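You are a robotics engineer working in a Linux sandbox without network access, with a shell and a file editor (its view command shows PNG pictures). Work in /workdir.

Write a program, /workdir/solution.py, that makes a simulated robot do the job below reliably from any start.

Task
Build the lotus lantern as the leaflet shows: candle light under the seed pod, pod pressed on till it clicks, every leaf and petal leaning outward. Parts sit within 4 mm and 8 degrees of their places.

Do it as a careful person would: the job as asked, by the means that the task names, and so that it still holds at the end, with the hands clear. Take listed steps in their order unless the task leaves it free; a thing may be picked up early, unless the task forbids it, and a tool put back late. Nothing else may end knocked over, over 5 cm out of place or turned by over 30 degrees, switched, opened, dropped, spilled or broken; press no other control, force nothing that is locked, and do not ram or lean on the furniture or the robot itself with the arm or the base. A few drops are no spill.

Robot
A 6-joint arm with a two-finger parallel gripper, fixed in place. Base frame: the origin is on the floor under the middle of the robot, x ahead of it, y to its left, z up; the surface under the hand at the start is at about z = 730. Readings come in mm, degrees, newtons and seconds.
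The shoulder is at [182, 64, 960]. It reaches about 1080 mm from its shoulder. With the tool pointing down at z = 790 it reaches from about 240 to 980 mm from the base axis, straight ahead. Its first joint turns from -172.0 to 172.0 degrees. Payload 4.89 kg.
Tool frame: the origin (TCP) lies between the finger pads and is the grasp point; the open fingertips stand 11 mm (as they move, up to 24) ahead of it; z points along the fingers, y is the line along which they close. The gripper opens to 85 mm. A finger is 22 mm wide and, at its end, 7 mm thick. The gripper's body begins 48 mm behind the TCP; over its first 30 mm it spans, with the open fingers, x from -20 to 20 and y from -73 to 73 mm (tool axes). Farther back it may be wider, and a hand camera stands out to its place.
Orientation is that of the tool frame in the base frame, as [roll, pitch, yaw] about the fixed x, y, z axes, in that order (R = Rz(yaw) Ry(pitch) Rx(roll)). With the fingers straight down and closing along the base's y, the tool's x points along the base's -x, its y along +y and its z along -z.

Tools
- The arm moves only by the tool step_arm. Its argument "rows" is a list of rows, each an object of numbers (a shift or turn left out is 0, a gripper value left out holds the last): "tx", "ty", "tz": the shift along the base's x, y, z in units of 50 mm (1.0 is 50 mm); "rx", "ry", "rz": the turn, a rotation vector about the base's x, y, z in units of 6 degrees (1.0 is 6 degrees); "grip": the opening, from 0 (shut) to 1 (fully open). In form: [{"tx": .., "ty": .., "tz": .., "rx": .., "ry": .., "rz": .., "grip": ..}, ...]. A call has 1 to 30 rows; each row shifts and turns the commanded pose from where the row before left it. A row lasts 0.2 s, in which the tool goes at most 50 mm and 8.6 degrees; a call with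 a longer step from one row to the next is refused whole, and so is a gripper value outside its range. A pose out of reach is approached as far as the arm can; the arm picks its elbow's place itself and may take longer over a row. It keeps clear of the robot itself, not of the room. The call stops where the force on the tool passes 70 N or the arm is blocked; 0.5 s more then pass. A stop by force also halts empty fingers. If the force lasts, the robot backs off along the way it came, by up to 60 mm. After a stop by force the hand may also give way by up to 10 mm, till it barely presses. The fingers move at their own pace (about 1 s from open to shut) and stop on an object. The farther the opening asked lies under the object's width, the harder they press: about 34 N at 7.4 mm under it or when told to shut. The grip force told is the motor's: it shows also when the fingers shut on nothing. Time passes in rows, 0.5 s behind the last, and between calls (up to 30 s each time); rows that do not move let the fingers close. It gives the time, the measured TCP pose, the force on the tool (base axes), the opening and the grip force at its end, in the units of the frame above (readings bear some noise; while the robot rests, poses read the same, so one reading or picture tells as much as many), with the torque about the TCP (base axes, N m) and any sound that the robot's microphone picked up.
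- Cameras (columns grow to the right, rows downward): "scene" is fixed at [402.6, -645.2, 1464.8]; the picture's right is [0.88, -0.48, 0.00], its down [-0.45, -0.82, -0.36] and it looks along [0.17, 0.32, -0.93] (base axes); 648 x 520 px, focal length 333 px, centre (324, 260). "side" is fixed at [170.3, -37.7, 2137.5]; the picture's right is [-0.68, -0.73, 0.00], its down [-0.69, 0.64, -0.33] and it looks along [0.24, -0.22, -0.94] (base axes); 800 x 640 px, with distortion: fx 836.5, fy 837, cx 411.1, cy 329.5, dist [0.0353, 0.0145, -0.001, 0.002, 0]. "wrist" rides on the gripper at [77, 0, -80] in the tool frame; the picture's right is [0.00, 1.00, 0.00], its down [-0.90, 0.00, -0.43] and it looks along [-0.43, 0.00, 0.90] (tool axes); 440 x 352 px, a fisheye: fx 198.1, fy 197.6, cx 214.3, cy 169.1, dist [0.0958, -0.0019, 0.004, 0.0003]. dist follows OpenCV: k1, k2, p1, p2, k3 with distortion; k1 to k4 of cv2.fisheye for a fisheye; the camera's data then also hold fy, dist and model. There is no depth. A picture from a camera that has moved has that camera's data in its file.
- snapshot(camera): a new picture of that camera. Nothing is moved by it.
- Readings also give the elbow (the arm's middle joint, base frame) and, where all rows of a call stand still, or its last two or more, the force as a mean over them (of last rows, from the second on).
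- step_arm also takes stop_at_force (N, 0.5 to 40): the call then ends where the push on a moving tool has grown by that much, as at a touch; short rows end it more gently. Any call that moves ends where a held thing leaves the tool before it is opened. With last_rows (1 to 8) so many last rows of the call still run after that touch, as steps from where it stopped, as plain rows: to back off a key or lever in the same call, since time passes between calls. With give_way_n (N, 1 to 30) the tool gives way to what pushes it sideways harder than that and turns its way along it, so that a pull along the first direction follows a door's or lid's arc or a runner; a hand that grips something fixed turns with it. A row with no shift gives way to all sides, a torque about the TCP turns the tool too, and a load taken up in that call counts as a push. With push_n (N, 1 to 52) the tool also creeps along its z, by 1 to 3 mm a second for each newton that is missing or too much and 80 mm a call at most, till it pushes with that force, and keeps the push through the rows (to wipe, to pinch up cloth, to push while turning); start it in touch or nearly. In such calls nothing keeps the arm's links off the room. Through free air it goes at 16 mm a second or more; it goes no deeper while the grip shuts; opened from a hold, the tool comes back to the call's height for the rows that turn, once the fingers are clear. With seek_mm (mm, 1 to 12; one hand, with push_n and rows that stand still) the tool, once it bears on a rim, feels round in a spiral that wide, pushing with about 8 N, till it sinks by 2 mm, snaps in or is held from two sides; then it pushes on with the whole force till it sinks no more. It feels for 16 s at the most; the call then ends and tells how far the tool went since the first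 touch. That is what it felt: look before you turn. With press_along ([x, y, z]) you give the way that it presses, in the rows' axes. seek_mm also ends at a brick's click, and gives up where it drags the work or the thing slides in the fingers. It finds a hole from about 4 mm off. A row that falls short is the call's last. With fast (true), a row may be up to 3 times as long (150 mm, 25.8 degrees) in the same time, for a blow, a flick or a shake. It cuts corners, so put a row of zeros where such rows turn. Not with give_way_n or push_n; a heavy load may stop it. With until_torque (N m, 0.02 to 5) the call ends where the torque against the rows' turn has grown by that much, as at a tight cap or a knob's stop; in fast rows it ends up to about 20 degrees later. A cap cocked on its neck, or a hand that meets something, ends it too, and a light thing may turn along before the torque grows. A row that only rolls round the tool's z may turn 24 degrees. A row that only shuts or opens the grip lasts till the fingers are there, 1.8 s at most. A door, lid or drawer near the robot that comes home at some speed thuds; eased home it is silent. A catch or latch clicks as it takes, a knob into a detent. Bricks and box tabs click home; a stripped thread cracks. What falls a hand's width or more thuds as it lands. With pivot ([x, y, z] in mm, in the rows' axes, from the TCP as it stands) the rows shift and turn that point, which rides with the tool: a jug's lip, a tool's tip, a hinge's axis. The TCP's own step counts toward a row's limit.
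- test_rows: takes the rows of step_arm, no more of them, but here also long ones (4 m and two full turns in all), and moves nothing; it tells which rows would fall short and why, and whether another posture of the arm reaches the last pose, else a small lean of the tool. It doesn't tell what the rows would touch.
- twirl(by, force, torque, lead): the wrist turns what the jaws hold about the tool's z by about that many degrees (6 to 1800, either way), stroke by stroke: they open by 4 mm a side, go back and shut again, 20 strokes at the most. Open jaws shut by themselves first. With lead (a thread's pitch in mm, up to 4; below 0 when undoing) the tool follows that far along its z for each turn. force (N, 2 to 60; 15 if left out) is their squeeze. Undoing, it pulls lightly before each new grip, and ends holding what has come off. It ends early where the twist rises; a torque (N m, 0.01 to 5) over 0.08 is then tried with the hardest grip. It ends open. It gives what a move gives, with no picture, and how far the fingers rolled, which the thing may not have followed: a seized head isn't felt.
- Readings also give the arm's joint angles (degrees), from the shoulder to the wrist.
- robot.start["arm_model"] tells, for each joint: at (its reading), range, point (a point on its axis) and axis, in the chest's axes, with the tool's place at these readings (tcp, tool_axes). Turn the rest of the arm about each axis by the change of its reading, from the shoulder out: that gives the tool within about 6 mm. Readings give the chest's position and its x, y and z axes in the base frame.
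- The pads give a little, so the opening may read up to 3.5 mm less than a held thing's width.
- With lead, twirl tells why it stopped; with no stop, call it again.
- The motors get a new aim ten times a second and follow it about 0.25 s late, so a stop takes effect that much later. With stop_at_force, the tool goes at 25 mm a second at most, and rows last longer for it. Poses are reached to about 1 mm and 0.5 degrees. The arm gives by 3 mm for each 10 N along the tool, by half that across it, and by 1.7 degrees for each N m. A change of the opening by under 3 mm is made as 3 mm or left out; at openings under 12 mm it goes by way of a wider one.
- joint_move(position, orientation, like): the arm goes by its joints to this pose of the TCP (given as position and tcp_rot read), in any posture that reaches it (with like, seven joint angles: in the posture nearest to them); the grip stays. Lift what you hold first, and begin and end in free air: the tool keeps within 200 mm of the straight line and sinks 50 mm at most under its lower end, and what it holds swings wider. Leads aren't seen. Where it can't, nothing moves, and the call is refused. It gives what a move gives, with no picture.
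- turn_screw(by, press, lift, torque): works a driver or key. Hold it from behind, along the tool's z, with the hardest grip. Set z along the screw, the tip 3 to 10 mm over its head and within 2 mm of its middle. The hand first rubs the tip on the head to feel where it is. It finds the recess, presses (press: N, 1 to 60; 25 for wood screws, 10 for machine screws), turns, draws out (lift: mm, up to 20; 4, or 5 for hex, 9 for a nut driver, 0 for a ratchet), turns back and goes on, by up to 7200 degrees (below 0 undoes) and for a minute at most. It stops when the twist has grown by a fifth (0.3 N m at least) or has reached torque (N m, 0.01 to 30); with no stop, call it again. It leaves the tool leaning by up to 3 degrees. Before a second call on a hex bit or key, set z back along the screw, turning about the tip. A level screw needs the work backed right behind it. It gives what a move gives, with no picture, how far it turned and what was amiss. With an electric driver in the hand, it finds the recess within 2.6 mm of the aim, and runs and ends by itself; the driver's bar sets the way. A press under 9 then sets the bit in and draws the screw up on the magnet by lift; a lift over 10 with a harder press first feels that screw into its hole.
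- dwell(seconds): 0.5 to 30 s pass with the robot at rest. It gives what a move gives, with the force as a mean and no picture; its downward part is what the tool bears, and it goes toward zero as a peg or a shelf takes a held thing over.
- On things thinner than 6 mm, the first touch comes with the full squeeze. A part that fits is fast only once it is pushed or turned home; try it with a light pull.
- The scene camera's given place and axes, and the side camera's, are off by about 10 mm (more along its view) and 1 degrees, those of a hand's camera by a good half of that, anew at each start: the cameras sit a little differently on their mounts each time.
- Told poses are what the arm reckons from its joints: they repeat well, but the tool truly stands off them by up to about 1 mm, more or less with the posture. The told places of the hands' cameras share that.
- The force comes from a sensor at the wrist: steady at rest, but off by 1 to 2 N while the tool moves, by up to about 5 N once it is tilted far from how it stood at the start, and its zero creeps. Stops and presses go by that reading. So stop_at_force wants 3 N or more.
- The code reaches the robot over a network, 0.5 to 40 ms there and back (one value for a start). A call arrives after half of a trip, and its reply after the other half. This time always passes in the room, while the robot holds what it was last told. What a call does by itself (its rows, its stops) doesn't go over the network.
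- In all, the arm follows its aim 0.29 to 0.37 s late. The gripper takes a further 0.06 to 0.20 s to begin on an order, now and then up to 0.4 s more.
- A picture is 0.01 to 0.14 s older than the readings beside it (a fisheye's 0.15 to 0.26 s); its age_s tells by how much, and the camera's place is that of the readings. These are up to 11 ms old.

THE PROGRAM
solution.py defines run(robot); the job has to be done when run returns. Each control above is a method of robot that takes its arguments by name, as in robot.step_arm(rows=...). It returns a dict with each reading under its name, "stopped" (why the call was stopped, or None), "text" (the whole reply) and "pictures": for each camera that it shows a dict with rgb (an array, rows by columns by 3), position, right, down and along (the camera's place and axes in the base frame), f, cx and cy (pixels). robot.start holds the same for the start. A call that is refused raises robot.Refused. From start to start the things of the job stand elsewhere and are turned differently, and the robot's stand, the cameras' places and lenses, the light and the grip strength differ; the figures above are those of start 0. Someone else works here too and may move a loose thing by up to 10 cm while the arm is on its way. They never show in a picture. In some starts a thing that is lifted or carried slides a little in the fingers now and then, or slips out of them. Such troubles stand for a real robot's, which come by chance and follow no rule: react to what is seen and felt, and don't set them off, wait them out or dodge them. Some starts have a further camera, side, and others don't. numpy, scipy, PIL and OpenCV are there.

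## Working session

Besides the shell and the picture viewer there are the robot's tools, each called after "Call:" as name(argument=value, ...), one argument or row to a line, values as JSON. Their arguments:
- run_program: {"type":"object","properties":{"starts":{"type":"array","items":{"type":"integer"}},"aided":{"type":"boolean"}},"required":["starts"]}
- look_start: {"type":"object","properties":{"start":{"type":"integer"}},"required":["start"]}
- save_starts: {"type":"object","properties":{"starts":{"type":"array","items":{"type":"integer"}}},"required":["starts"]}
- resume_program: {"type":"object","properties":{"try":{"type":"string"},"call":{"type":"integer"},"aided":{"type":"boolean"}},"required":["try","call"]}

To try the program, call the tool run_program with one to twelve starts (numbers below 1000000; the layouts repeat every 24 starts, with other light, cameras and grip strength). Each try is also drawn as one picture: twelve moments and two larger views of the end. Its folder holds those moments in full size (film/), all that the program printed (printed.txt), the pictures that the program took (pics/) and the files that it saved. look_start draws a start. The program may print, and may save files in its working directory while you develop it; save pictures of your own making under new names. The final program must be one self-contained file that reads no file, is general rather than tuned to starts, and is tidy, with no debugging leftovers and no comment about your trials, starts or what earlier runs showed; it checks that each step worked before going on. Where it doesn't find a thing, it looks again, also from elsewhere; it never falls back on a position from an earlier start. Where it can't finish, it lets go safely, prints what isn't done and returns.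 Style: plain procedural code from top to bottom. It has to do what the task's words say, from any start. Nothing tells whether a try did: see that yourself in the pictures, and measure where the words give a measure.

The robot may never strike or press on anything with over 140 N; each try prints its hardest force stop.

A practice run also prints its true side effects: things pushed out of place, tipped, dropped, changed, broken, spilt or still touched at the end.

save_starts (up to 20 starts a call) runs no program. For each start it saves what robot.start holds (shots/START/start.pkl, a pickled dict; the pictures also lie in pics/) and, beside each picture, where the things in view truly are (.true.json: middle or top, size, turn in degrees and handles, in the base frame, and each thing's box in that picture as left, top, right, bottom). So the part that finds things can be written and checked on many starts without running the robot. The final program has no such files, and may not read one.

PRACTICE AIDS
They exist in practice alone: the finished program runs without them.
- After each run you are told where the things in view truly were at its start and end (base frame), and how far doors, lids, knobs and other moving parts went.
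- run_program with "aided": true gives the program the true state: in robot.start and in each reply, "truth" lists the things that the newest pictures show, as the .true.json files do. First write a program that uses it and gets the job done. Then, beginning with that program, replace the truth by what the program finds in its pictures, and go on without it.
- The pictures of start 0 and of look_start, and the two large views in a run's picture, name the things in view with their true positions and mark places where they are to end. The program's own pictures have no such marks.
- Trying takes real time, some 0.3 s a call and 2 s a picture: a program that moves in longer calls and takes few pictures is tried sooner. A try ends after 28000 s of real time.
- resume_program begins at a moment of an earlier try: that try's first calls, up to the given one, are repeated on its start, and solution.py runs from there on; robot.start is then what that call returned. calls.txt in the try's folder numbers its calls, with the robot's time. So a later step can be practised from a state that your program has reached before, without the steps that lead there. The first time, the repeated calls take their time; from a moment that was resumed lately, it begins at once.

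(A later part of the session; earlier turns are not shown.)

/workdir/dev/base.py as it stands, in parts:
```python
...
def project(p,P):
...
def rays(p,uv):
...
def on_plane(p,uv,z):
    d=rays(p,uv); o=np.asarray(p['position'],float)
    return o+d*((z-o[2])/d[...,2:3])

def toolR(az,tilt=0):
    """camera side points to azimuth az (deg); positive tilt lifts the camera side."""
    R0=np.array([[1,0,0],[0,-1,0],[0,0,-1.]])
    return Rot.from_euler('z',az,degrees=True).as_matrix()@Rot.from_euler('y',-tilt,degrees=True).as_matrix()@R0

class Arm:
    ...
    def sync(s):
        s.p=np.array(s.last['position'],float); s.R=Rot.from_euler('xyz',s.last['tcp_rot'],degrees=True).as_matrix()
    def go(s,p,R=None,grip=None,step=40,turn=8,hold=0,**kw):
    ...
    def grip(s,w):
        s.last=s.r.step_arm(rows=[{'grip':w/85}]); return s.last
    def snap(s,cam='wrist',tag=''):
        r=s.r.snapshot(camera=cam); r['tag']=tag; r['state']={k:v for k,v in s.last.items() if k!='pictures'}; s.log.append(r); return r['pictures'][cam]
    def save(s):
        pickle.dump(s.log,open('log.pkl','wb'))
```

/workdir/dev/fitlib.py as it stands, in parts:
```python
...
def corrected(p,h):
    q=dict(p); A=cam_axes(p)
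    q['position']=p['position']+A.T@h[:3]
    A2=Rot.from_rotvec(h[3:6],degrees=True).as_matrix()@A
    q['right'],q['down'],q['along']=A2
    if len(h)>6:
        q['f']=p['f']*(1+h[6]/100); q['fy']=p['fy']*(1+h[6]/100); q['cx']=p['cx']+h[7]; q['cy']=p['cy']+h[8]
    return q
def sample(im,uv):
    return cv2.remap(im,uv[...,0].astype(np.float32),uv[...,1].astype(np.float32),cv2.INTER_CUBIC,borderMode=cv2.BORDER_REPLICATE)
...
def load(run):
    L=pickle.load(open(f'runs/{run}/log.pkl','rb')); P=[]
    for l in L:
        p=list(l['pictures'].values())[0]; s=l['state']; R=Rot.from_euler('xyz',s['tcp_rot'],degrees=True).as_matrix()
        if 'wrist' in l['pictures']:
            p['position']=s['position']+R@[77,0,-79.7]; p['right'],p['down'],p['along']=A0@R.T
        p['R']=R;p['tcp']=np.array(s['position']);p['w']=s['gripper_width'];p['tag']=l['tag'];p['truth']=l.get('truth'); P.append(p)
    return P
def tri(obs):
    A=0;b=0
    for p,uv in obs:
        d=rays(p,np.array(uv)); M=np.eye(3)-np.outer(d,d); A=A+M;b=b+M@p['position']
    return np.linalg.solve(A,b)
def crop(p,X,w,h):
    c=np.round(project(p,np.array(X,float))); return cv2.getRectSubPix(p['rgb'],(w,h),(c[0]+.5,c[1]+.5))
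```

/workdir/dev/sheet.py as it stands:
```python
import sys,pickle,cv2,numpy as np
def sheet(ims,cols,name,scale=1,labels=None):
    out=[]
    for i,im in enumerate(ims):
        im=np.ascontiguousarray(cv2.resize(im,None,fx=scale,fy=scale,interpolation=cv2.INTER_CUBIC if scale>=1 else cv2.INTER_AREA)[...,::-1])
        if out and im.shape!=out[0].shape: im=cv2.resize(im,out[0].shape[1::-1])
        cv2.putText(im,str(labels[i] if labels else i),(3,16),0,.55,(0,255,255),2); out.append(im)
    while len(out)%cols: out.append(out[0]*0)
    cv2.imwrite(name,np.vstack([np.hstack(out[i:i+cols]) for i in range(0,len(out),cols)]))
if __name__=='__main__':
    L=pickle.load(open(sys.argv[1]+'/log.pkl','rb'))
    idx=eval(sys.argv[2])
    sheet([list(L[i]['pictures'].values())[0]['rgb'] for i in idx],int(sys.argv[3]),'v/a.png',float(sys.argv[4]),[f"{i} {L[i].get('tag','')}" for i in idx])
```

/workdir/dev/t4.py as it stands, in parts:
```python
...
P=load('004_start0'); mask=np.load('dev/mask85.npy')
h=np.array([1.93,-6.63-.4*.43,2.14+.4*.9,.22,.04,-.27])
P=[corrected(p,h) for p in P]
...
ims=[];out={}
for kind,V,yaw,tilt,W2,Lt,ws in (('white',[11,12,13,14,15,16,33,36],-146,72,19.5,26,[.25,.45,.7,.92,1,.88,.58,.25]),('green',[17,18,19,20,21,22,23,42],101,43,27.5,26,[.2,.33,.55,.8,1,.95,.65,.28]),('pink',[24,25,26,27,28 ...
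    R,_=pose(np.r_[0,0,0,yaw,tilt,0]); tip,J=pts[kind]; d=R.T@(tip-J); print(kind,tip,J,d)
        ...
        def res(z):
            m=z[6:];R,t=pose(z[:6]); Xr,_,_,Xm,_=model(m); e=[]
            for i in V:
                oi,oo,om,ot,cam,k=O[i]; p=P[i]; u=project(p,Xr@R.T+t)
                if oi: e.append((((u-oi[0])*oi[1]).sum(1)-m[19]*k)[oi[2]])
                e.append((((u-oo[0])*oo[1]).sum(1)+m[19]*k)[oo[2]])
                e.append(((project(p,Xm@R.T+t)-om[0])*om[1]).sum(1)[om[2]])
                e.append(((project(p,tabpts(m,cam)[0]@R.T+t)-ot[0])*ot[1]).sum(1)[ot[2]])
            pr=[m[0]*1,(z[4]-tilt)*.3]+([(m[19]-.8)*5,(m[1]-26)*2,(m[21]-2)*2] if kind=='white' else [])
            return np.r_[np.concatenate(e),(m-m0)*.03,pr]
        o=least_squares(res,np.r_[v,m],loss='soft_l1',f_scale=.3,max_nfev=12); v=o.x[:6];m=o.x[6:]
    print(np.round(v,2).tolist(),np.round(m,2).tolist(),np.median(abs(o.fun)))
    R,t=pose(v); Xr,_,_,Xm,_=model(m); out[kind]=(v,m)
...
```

View /workdir/v/a.png

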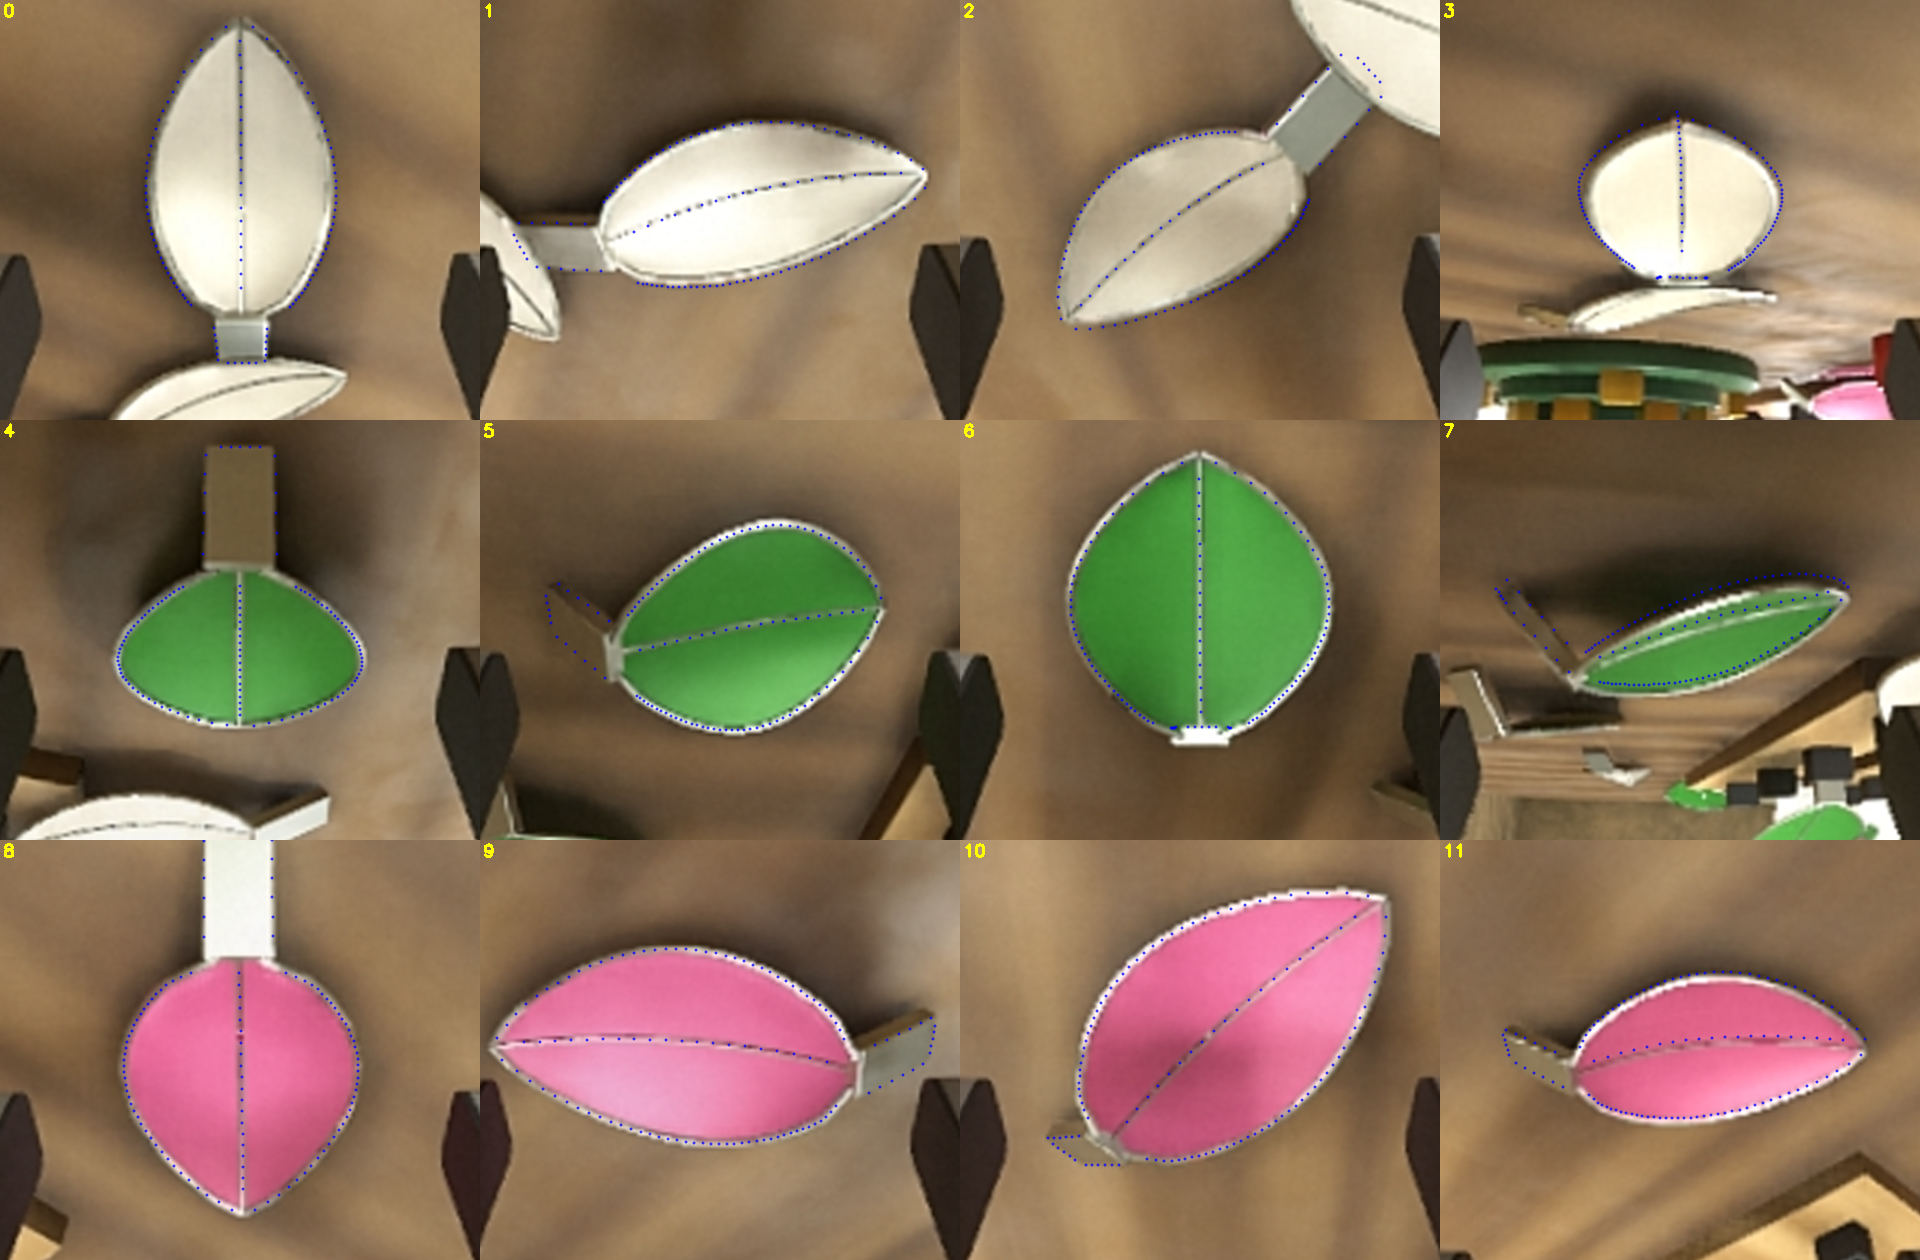

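```bash
cd /workdir; python3 - <<'EOF'
s=open('dev/t4.py').read()
s=s.replace("h=np.array([1.93,-6.63-.4*.43,2.14+.4*.9,.22,.04,-.27])","dz=float(sys.argv[1]);h=np.array([1.93,-6.63+dz*.4307,2.14-dz*.9025,.22,.04,-.27])")
s=s.replace("m=z[6:];R,t","m=z[6:-1];R,t").replace("oi,oo,om,ot,cam,k=O[i]; p=P[i];","oi,oo,om,ot,cam,k=O[i]; p=dict(P[i]); p['position']=p['position']-z[-1]*p['R'][:,2];").replace("np.r_[v,m],loss","np.r_[v,m,0],loss").replace("m=o.x[6:]","m=o.x[6:-1]").replace("np.median(abs(o.fun)))","np.median(abs(o.fun)),'dz',o.x[-1])")
s=s.replace("(m[19]-.8)*5","(m[19]-.8)*100").replace("(z[4]-tilt)*.3]","(z[4]-tilt)*2,(m[4]-5)*1]").replace("[17,18,19,20,21,22,23,42]","[17,18,19,20,21,22,23,43,42]")
open('dev/t4.py','w').write(s)
EOF
python3 dev/t4.py 5.5
```

```text
white [ 358.13365737 -454.58221557  740.46919778] [ 419.72469816 -413.30409616  741.46044045] [23.85439681 -0.22016102 70.20855568]
[441.15, -399.19, 733.6, -146.3, 72.0, -0.02] [0.58, 26.0, 19.27, 75.86, 4.91, 8.86, 13.86, 18.16, 20.35, 18.67, 13.52, 6.87, -0.5, 0.34, 4.87, -0.14, -0.36, 8.01, 1.39, 0.8, 6.85, 0.06] 0.2660918706299069 dz -0.6980499371629117
bbox [  2.50336534 -20.36206396  29.19056854] [25.43706358 20.36206396 95.7550183 ]
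green [ 443.08253351 -655.29992091  731.61837293] [ 454.36272656 -716.88406305  749.85323439] [58.22256626 -0.67786415 29.36039456]
[457.83, -734.43, 732.19, 100.77, 43.17, 0.05] [-0.35, 26.99, 64.05, 65.21, 5.07, 9.8, 15.93, 22.86, 27.8, 27.16, 20.28, 10.08, -0.02, -0.45, -1.82, -0.69, -0.71, 2.37, 1.15, 0.87, 7.03, 1.97] 0.22191429920975736 dz 0.7057154363196129
bbox [  2.35739539 -28.30013634  28.60037787] [56.79700745 28.30013634 55.04333655]
pink [439.53331841  -3.52611449 735.92422368] [377.53053645 -62.69253143 746.56606165] [54.43967451 -0.50999293 67.03969217]
[361.74, -78.24, 732.89, 45.38, 57.93, 1.64] [1.39, 26.29, 39.07, 85.35, 4.93, 11.6, 18.53, 24.59, 27.42, 25.14, 17.94, 8.69, -0.41, 0.37, 3.76, -1.84, -1.47, 7.75, 2.41, 0.82, 6.66, 0.21] 0.19959447108650807 dz -1.2497750243014538
bbox [  4.4095128  -27.42268239  29.11971403] [54.16133738 27.42268239 90.75581534]
```

View /workdir/v/a.png

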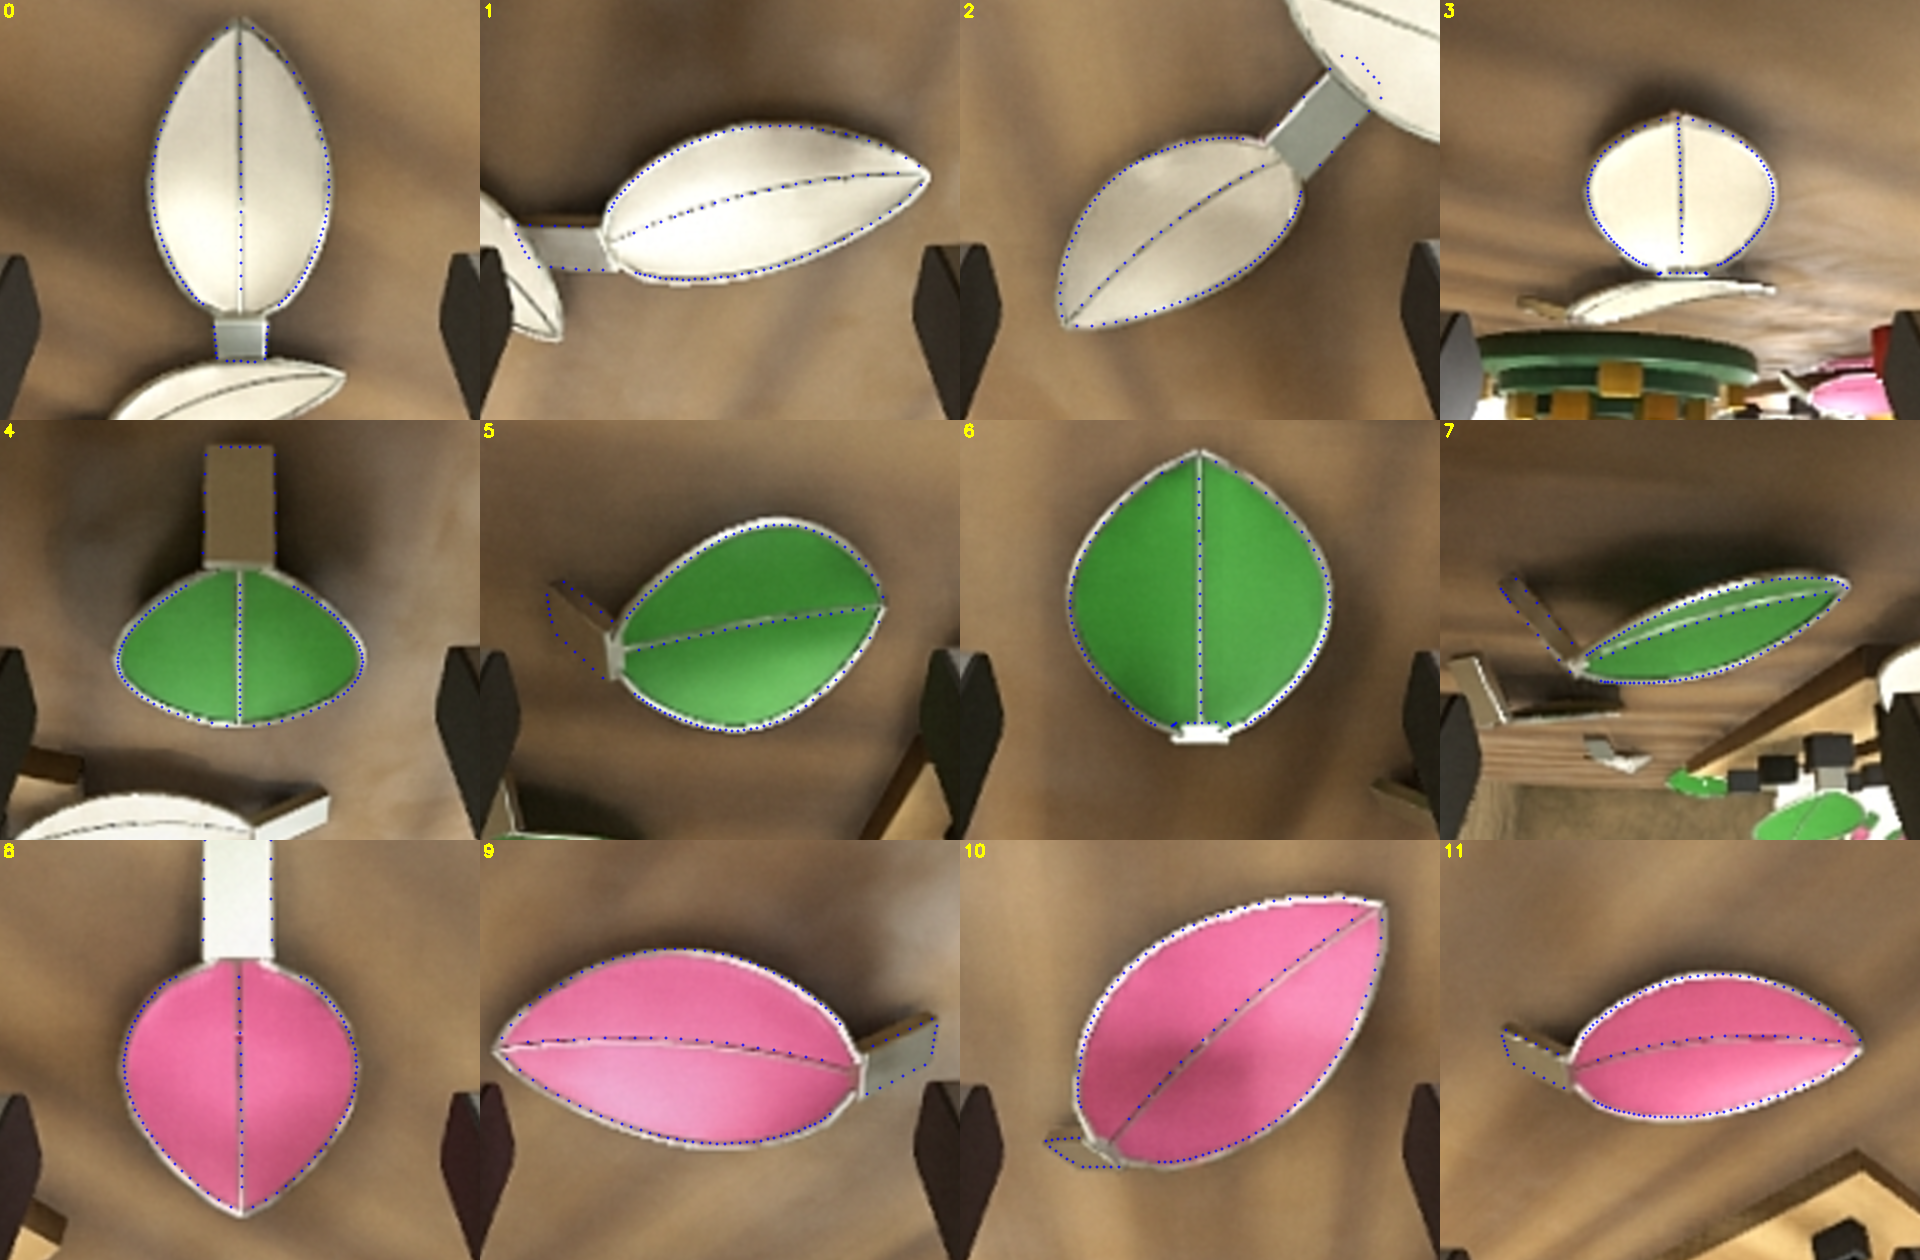

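```bash
cd /workdir; cat > dev/t5.py <<'EOF'
import sys; sys.path.insert(0,'dev')
from fitlib import *
P=load('004_start0'); dz=5.5;h=np.array([1.93,-6.63+dz*.4307,2.14-dz*.9025,.22,.04,-.27]); print(h)
P=[corrected(p,h) for p in P]
def side(p,c,W=60,z0=725,z1=795,k=8):
    d=np.array(c)-p['position'][:2]; d/=np.linalg.norm(d); e=np.array([-d[1],d[0],0])
    a,z=np.meshgrid(np.arange(-W/2,W/2,1/k),np.arange(z1,z0,-1/k))
    im=sample(p['rgb'],project(p,np.r_[c,0]+a[...,None]*e+z[...,None]*[0,0,1]))
    im[(abs(z%10)<.01)&(abs(a%2)<.5)]=(0,255,255); im[(abs(a%10)<.01)&(abs(z%2)<.5)]=(0,255,255); return im
sheet([crop(P[i],[715,35,765],120,100) for i in (59,61)]+[crop(P[i],[472,-253,745],120,100) for i in (63,65)]+[crop(P[30],[715,35,765],60,50),crop(P[37],[472,-253,745],60,50),crop(P[51],[521,-602,750],60,50),crop(P[54],[580,-65,760],60,50)],4,'v/a.png',4)
a=cv2.imread('v/a.png'); sheet([P[i]['rgb'] for i in (67,70,73,75)],4,'v/b.png',480/440); cv2.imwrite('v/a.png',np.vstack([a,cv2.imread('v/b.png')]))
for nm,V,seg in (('pod',range(59,63),lambda f:(f[...,2]<.42*f[...,1])&(f[...,1]>.65*f[...,0])&(f[...,0]>100)),):
    pass
EOF
python3 dev/t5.py
```

```text
[ 1.93    -4.26115 -2.82375  0.22     0.04    -0.27   ]
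```

View /workdir/v/a.png

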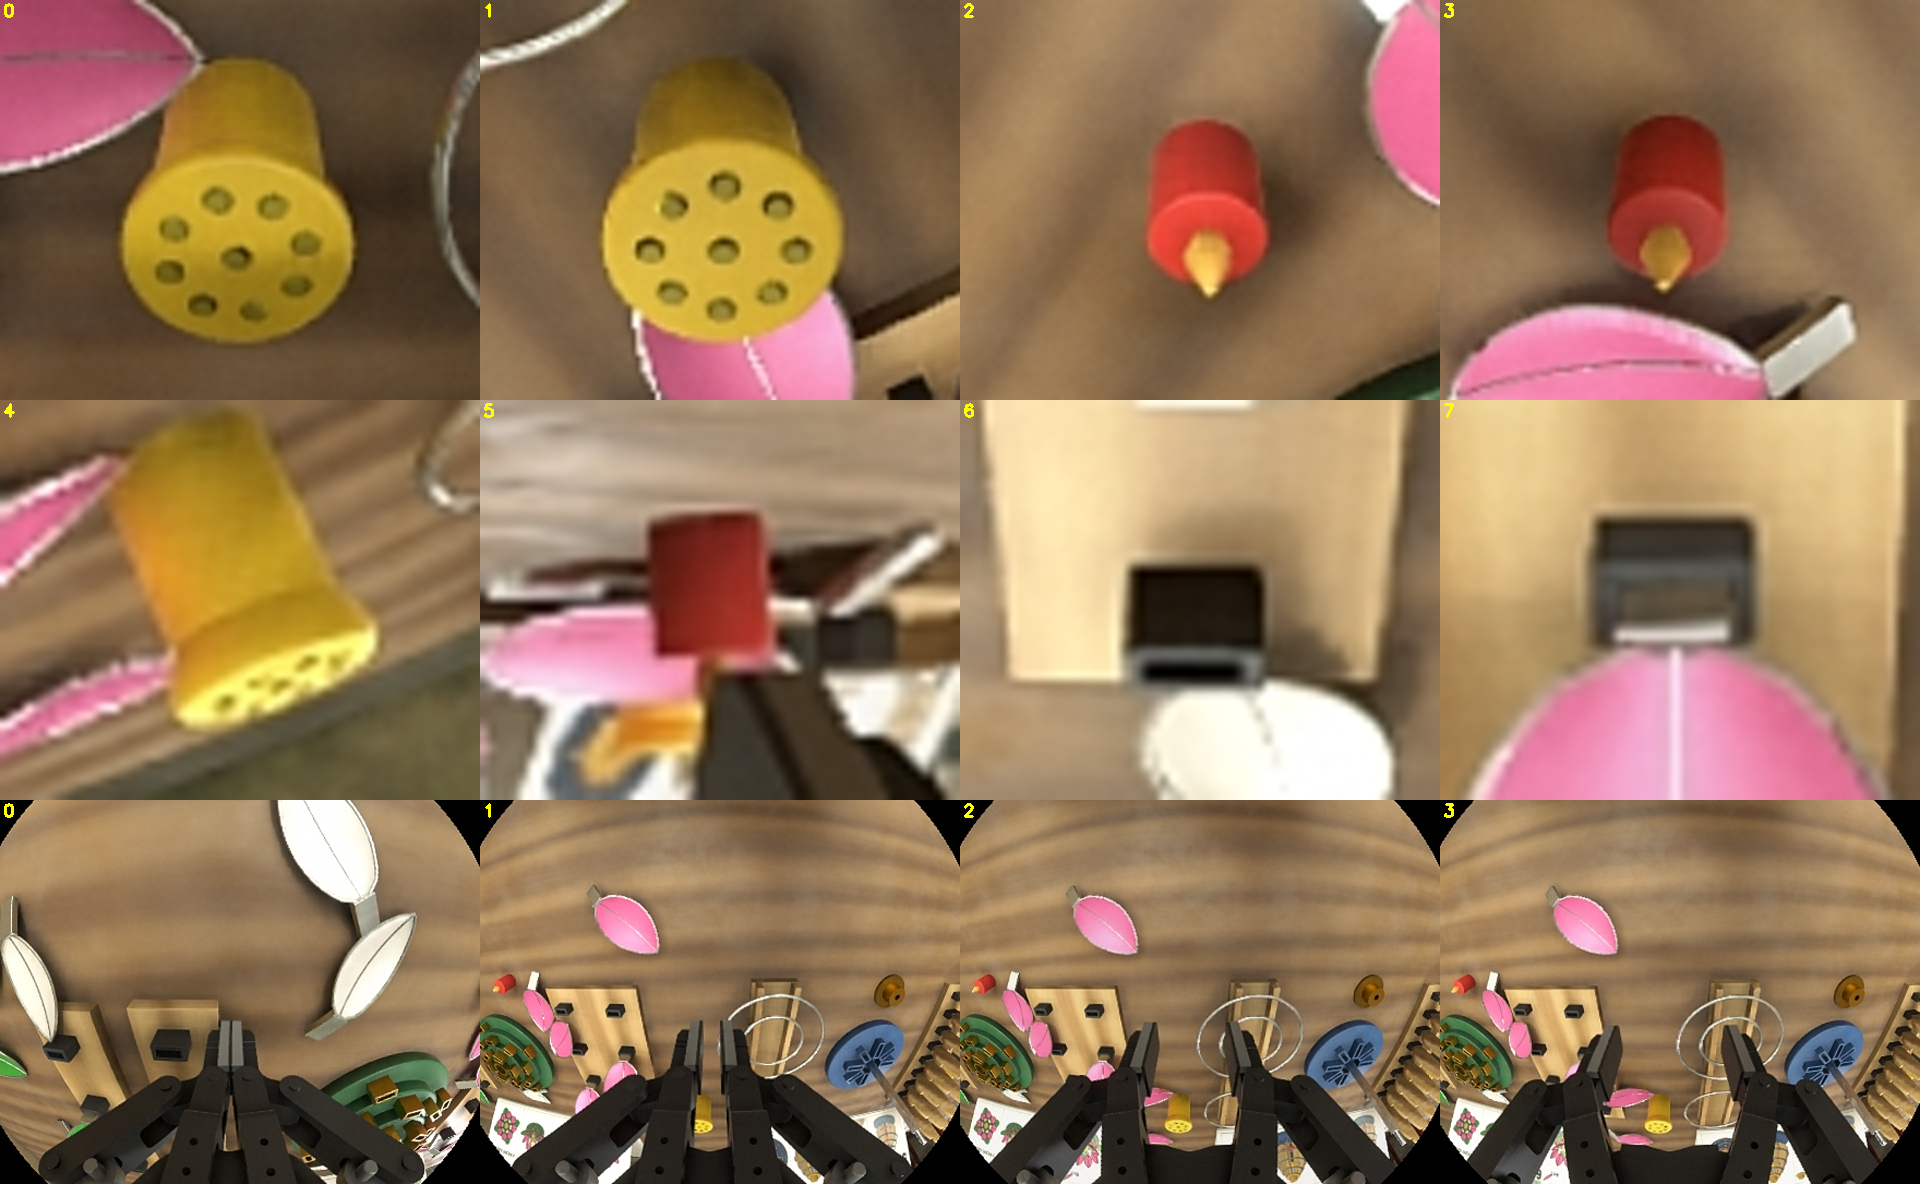

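```bash
cd /workdir; cat > dev/t6.py <<'EOF'
import sys; sys.path.insert(0,'dev')
from fitlib import *
P=load('004_start0'); h=np.array([1.93,-4.26,-2.82,.22,.04,-.27]); mask=np.load('dev/mask85.npy')
P=[corrected(p,h) for p in P]
def cp(i,X,col,row,uv,k=4):
    c=np.round(project(P[i],np.array(X,float)))
    return P[i],(np.array(uv)-[480*col,400*row]+.5)/k-.5+c+.5-[240/k-.5,200/k-.5]
A=[715,35,765];B=[472,-253,745]
top=tri([cp(59,A,0,0,(237,257)),cp(61,A,1,0,(724,250))]);print('pod top',top)
for uv in ((122,245),(355,245),(238,343)): p,u=cp(59,A,0,0,uv); print(on_plane(p,u,top[2])-top)
p,u=cp(59,A,0,0,(243,58)); print(on_plane(p,u,730)-top)
p,u=cp(61,A,1,0,(718,57)); print(on_plane(p,u,730)-top,np.linalg.norm((on_plane(p,u,730)-top)[:2]))
def onvert(p,u,c):
    d=rays(p,u); n=np.r_[c[:2]-p['position'][:2],0]; X=p['position']+d*((c-p['position'])@n/(d@n)); return np.linalg.norm((X-c)[:2]),X[2]
for uv in ((112,498),(178,652),(175,715),(258,415),(335,588),(378,630)): print(onvert(*cp(30,A,0,1,uv,8),top))
tip=tri([cp(63,B,2,0,(1210,297)),cp(65,B,3,0,(1663,293))]);print('flame',tip)
for uv in ((648,520),(652,657),(762,514),(775,652)): print(onvert(*cp(37,B,1,1,uv,8),tip))
print(tri([cp(63,B,2,0,(1208,238)),cp(65,B,3,0,(1666,235))]))
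for uv in ((1147,236),(1269,236)): p,u=cp(63,B,2,0,uv); print(np.linalg.norm((on_plane(p,u,756)-tip)[:2]))
ims=[]
for V,y0 in (([45,46,47,48,49,50,51],-650),([52,53,54,55,56,57,58],-200)):
  for z in (754,756,758):
    y,x=np.meshgrid(np.arange(y0,y0+180,1/3),np.arange(470,790,1/3))
    st=[]
    for i in V:
        u=project(P[i],np.stack([x,y,x*0+z],-1)); im=sample(P[i]['rgb'],u).astype(float); m=cv2.remap(mask.astype(np.uint8),u.astype(np.float32),None,cv2.INTER_NEAREST); im[m==0]=np.nan; st.append(im)
    im=(np.nan_to_num(np.nanmean(st,0))/255)**.6*255; im=im.astype(np.uint8)
    im[(abs(x%10)<.01)&(abs((y+1000.001)%10)<.01)]=(0,255,255)
    if z!=758: ims.append(im)
sheet(ims,4,'v/a.png',.9)
EOF
python3 dev/t6.py 2>&1 | grep -v -i warn
```

```text
pod top [715.37744785  34.78478229 785.90844175]
[ -2.81995781 -21.9008583    0.        ]
[-2.69158047 22.67343194  0.        ]
[2.19954223e+01 9.53029058e-03 0.00000000e+00]
[-19.04585899   0.92465456 -55.90844175]
[  9.8194972   16.19991952 -55.90844175] 18.94359833559502
(np.float64(16.728186340264237), np.float64(732.9377951342278))
(np.float64(16.23794948634703), np.float64(771.3991977517398))
(np.float64(21.701389231023697), np.float64(783.9807795460018))
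(np.float64(20.671843005102836), np.float64(729.3422006581698))
(np.float64(19.605905570988384), np.float64(771.7805674468133))
(np.float64(24.11402856676728), np.float64(783.5773819374981))
flame [ 474.05297238 -253.2656454   771.2329045 ]
(np.float64(10.332640221957726), np.float64(729.3707477143998))
(np.float64(11.0353860062754), np.float64(755.1853967272324))
(np.float64(11.058173198046603), np.float64(729.6783105119665))
(np.float64(11.718768795932672), np.float64(755.4596274539944))
[ 474.15289014 -253.15478647  755.60151793]
11.291163967046353
11.438682297307356
```

View /workdir/v/a.png

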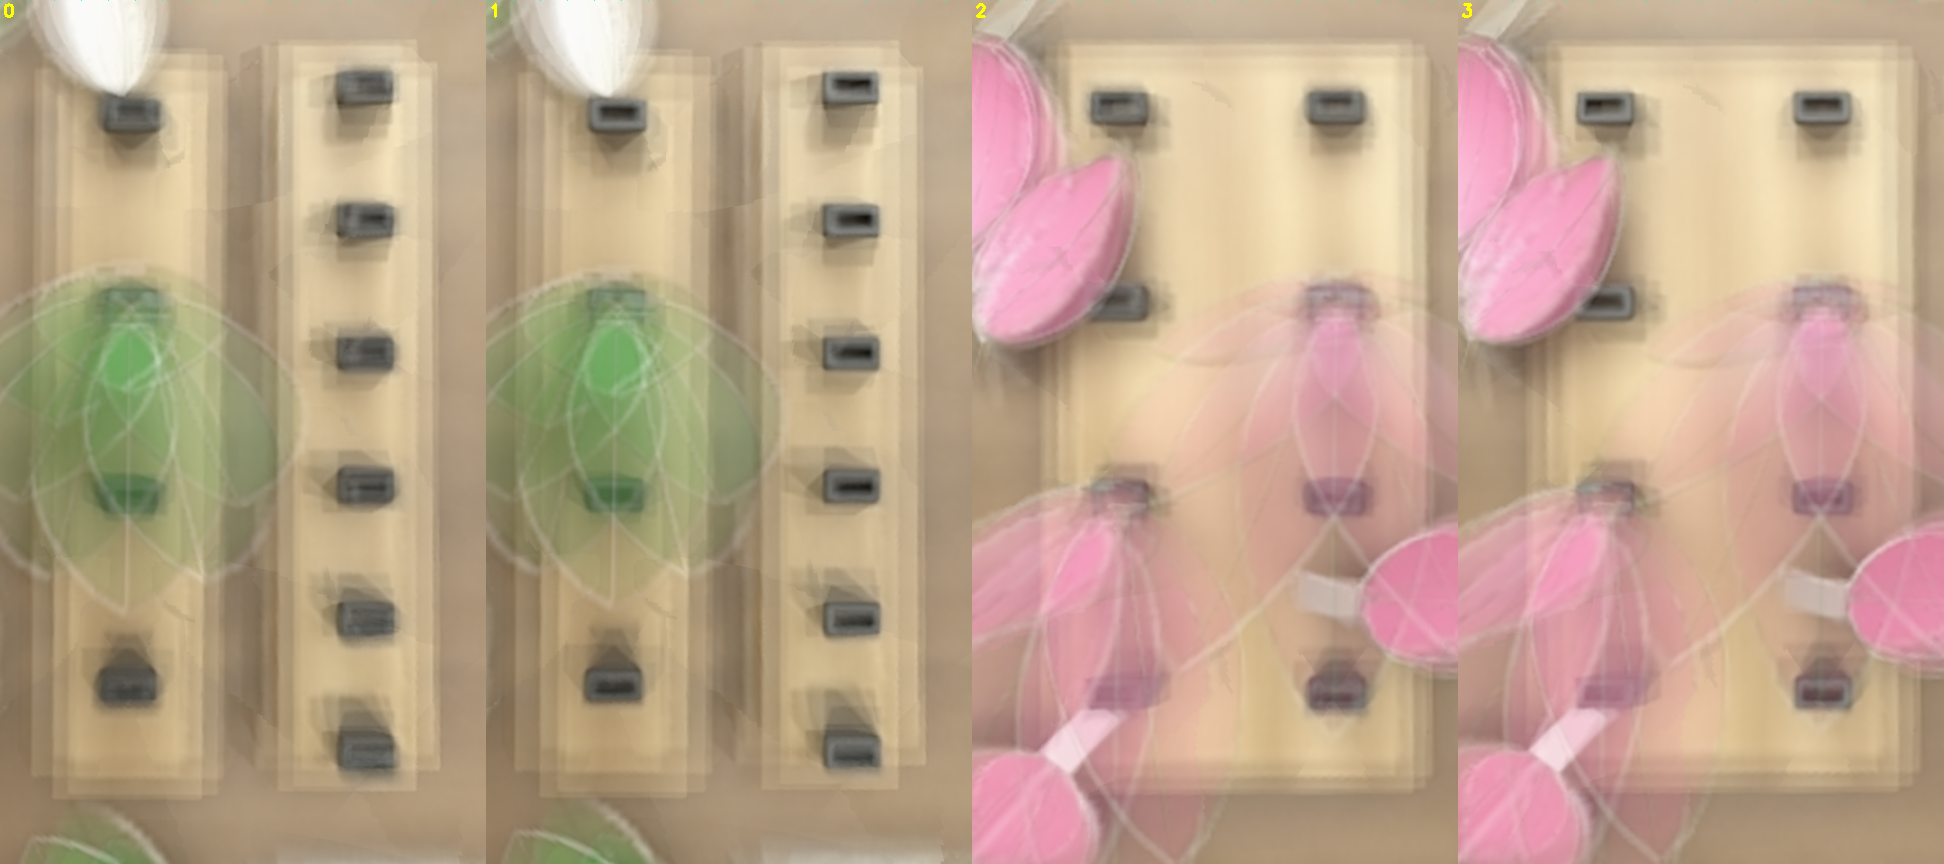

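```bash
cd /workdir; cat > dev/e3.py <<'EOF'
def st(r,tag=''):
    print(tag,r['time_s'],r['position'],r['tcp_rot'],r.get('mean force',r['contact_force']),r['torque'],r['gripper_width'],r['grip_force'],r['stopped'] or '',[l for l in r['text'].split('\n') if 'sound' in l or 'heard' in l],flush=True)
def Ry(a): return Rot.from_euler('y',a,degrees=True).as_matrix()
def Rz(a): return Rot.from_euler('z',a,degrees=True).as_matrix()
def run(robot):
    a=Arm(robot); n=int(os.getcwd().split('start')[-1]); print('begin',time.time()%10000)
    def rel(d,n=1,hold=0,**kw):
        a.last=robot.step_arm(rows=[dict(tx=d[0]/50/n,ty=d[1]/50/n,tz=d[2]/50/n)]*n+[{'tx':0}]*hold,**kw); a.sync(); return a.last
    if n==0:
        # pinch of the standing pink
        for sock,s,ang in (([582,-65.2],.62,33),([654,-145.3],.45,38)):
            o=np.array(sock+[742.]); Rp=Ry(3); lam=np.radians(39.5); c=np.array([np.sin(lam),0,np.cos(lam)]); nr=np.array([c[2],0,-c[0]])
            q=o+Rp@(np.array([.7,0,26.3])+85.5*s*c+(1.5+7.75*4*s*(1-s))*nr)
            z=-Ry(ang)[:,2]; x=np.array([0,1.,0]); R=np.c_[x,np.cross(z,x),z]; p=q-24*z
            a.go(p-z*70+[0,0,60],R,grip=20); a.go(p-z*60); st(a.go(p,step=15,hold=1),'at'); a.snap(tag='pre')
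            st(a.grip(0),'shut'); st(robot.dwell(seconds=.5)); a.snap(tag='shut')
            st(rel([0,0,8],2,2),'lift'); st(rel([0,0,10],2,2),'lift'); a.snap(tag='lift')
            st(rel([0,0,-22],11,stop_at_force=4),'down'); a.snap(tag='down')
            if s>.5:
                st(rel([0,0,p[2]+17-a.p[2]],2),'lift')
                for ax in (0,1):
                    for k in range(5):
                        st(rel(np.eye(3)[ax]*.6),'side'); st(rel([0,0,-8],8,stop_at_force=3),'probe'); rel([0,0,p[2]+17-a.p[2]],2)
                    rel(np.eye(3)[ax]*-3)
                a.snap(tag='after'); rel([4,0,0])
                for k in range(5): st(rel([0,0,-1.5],1,1),'press')
                a.snap(tag='pressed'); rel([0,0,p[2]+17-a.p[2]],2); a.snap(tag='after'); rel([-4,0,0]); st(rel([0,0,-22],11,stop_at_force=4),'down')
            a.grip(20); a.go(p-z*60); a.snap(tag='left')
    if n==24:
        for kind,o,yaw,tilt,lam,Lc,nn,W,ss in (('green',[457.83,-734.43,732.19],100.8,43,64,65.2,-1.8,58,(.2,.8,.5)),('pink',[361.74,-78.24,732.5],45,58,39.3,85.5,3.7,56,(.15,.8,.65,.42)),('white',[714-50*np.cos(.314),-690-50*np.sin(.314),733],18,72,19.3,76,4.8,42,(.15,.8,.42))):
            Rp=Rz(yaw)@Ry(tilt); lam=np.radians(lam); c=np.array([np.sin(lam),0,np.cos(lam)]); nr=np.array([c[2],0,-c[0]])
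            R=toolR(yaw+180) if kind!='green' else toolR(yaw)
            a.go([o[0],o[1],880],R,grip=W+14)
            for s in ss[::-1]+ss[-1:]:
                q=o+Rp@(np.array([0,0,26.5])+Lc*s*c+nn*nr); p=np.r_[q[:2],756]
                a.go(p+[0,0,25]); st(a.go(p,step=10),f'{kind} {s}')
                if s==ss[-1]: a.snap(tag='pre'); st(a.grip(W-3),'soft')
                st(a.grip(0),'shut'); a.snap(tag=f'shut{s}')
                a.grip(W+14)
            a.grip(0); rel([0,0,30],2); a.snap(tag='lift')
            a.go([p[0],p[1],870]); Rr=toolR(180,-25) if kind!='green' else toolR(0,25)
            a.go([420,-330,870],toolR(100)); a.go([440,-520,870],Rr); a.go([410,-540,815]); a.snap(tag='tilted')
            st(rel([0,0,-60],20,stop_at_force=3),'touch'); a.snap(tag='touch')
            for k in range(3): st(rel([0,0,-1.5],1,1),'press')
            a.snap(tag='pressed'); a.go([410,-540,830]); a.go([p[0],p[1],870],R); a.go(p+[0,0,8]); a.grip(W+14); a.go(p+[0,0,100])
    if n==48:
        a.go([474.1,-253.2,850],toolR(90),grip=40); st(a.go([474.1,-253.2,764],step=15))
        for k in range(2): st(rel([0,0,0]),'zero')
        for ax in range(3):
            for d in (.25,.25,.25,.25,-.25,-.25,-.25,-.25): st(rel(np.eye(3)[ax]*d),f'{ax} {d}')
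        a.snap(tag='pre'); st(a.grip(0),'shut'); a.go([474.1,-253.2,860]); a.snap(tag='candle')
        a.go([629.9,-330,860],toolR(120)); st(a.go([629.9,-330,820],step=10),'over'); a.snap(tag='over')
        st(rel([0,0,-25],12,stop_at_force=4),'down'); a.snap(tag='down')
        if a.p[2]>811: r=robot.step_arm(rows=[{'tx':0}]*3,push_n=8,seek_mm=3); print(r['text']); a.last=r
        st(a.grip(32)); a.go([629.9,-330,880]); a.snap(tag='placed')
        a.go([715.4,34.8,880],toolR(90),grip=64); st(a.go([715.4,34.8,786],step=15)); a.snap(tag='pre'); st(a.grip(0),'shut')
        a.go([715.4,34.8,930]); a.snap(tag='pod'); a.go([629.9,-330,930],toolR(120)); st(a.go([629.9,-330,845],step=15),'over'); a.snap(tag='over')
        st(rel([0,0,-25],12,stop_at_force=4),'down'); a.snap(tag='down')
        for k in range(10):
            st(rel([0,0,-1.5],1,1),'press')
            if a.last['contact_force'][2]>32: break
        print(a.last['text']); a.snap(tag='pressed')
        for k in range(7):
            st(rel([0,0,2],1,1),'pull')
            if a.last['contact_force'][2]<-3: break
        a.grip(60); a.go([629.9,-330,900]); a.snap(tag='placed')
        # heights, and whether rack and base stand fast
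        a.go([630,-330,900],toolR(180),grip=0)
        for xy,z in (([630-56,-330],800),([553,-310],778),([530,-515],772)):
            a.go(xy+[860]); a.go(xy+[z+2],step=20); st(rel([0,0,-16],8,stop_at_force=3),'height'); a.go(xy+[860])
        a.go([530,-478,860]); a.go([530,-478,757],step=20); a.snap(tag='rack0')
        for k in range(6): st(rel([0,-1.5,0],1,1),'push rack')
        a.snap(tag='rack1'); a.go([530,-470,800]); a.go([630,-435,800]); a.go([630,-435,757],step=20); a.snap(tag='base0')
        for k in range(7):
            st(rel([0,1.5,0],1,1),'push base')
            if a.last['contact_force'][1]<-9: break
        a.snap(tag='base1'); a.go([630,-440,860])
    a.save(); print('end',time.time()%10000)
EOF
cat dev/base.py dev/e3.py > solution.py
```

```text
(no output)
```

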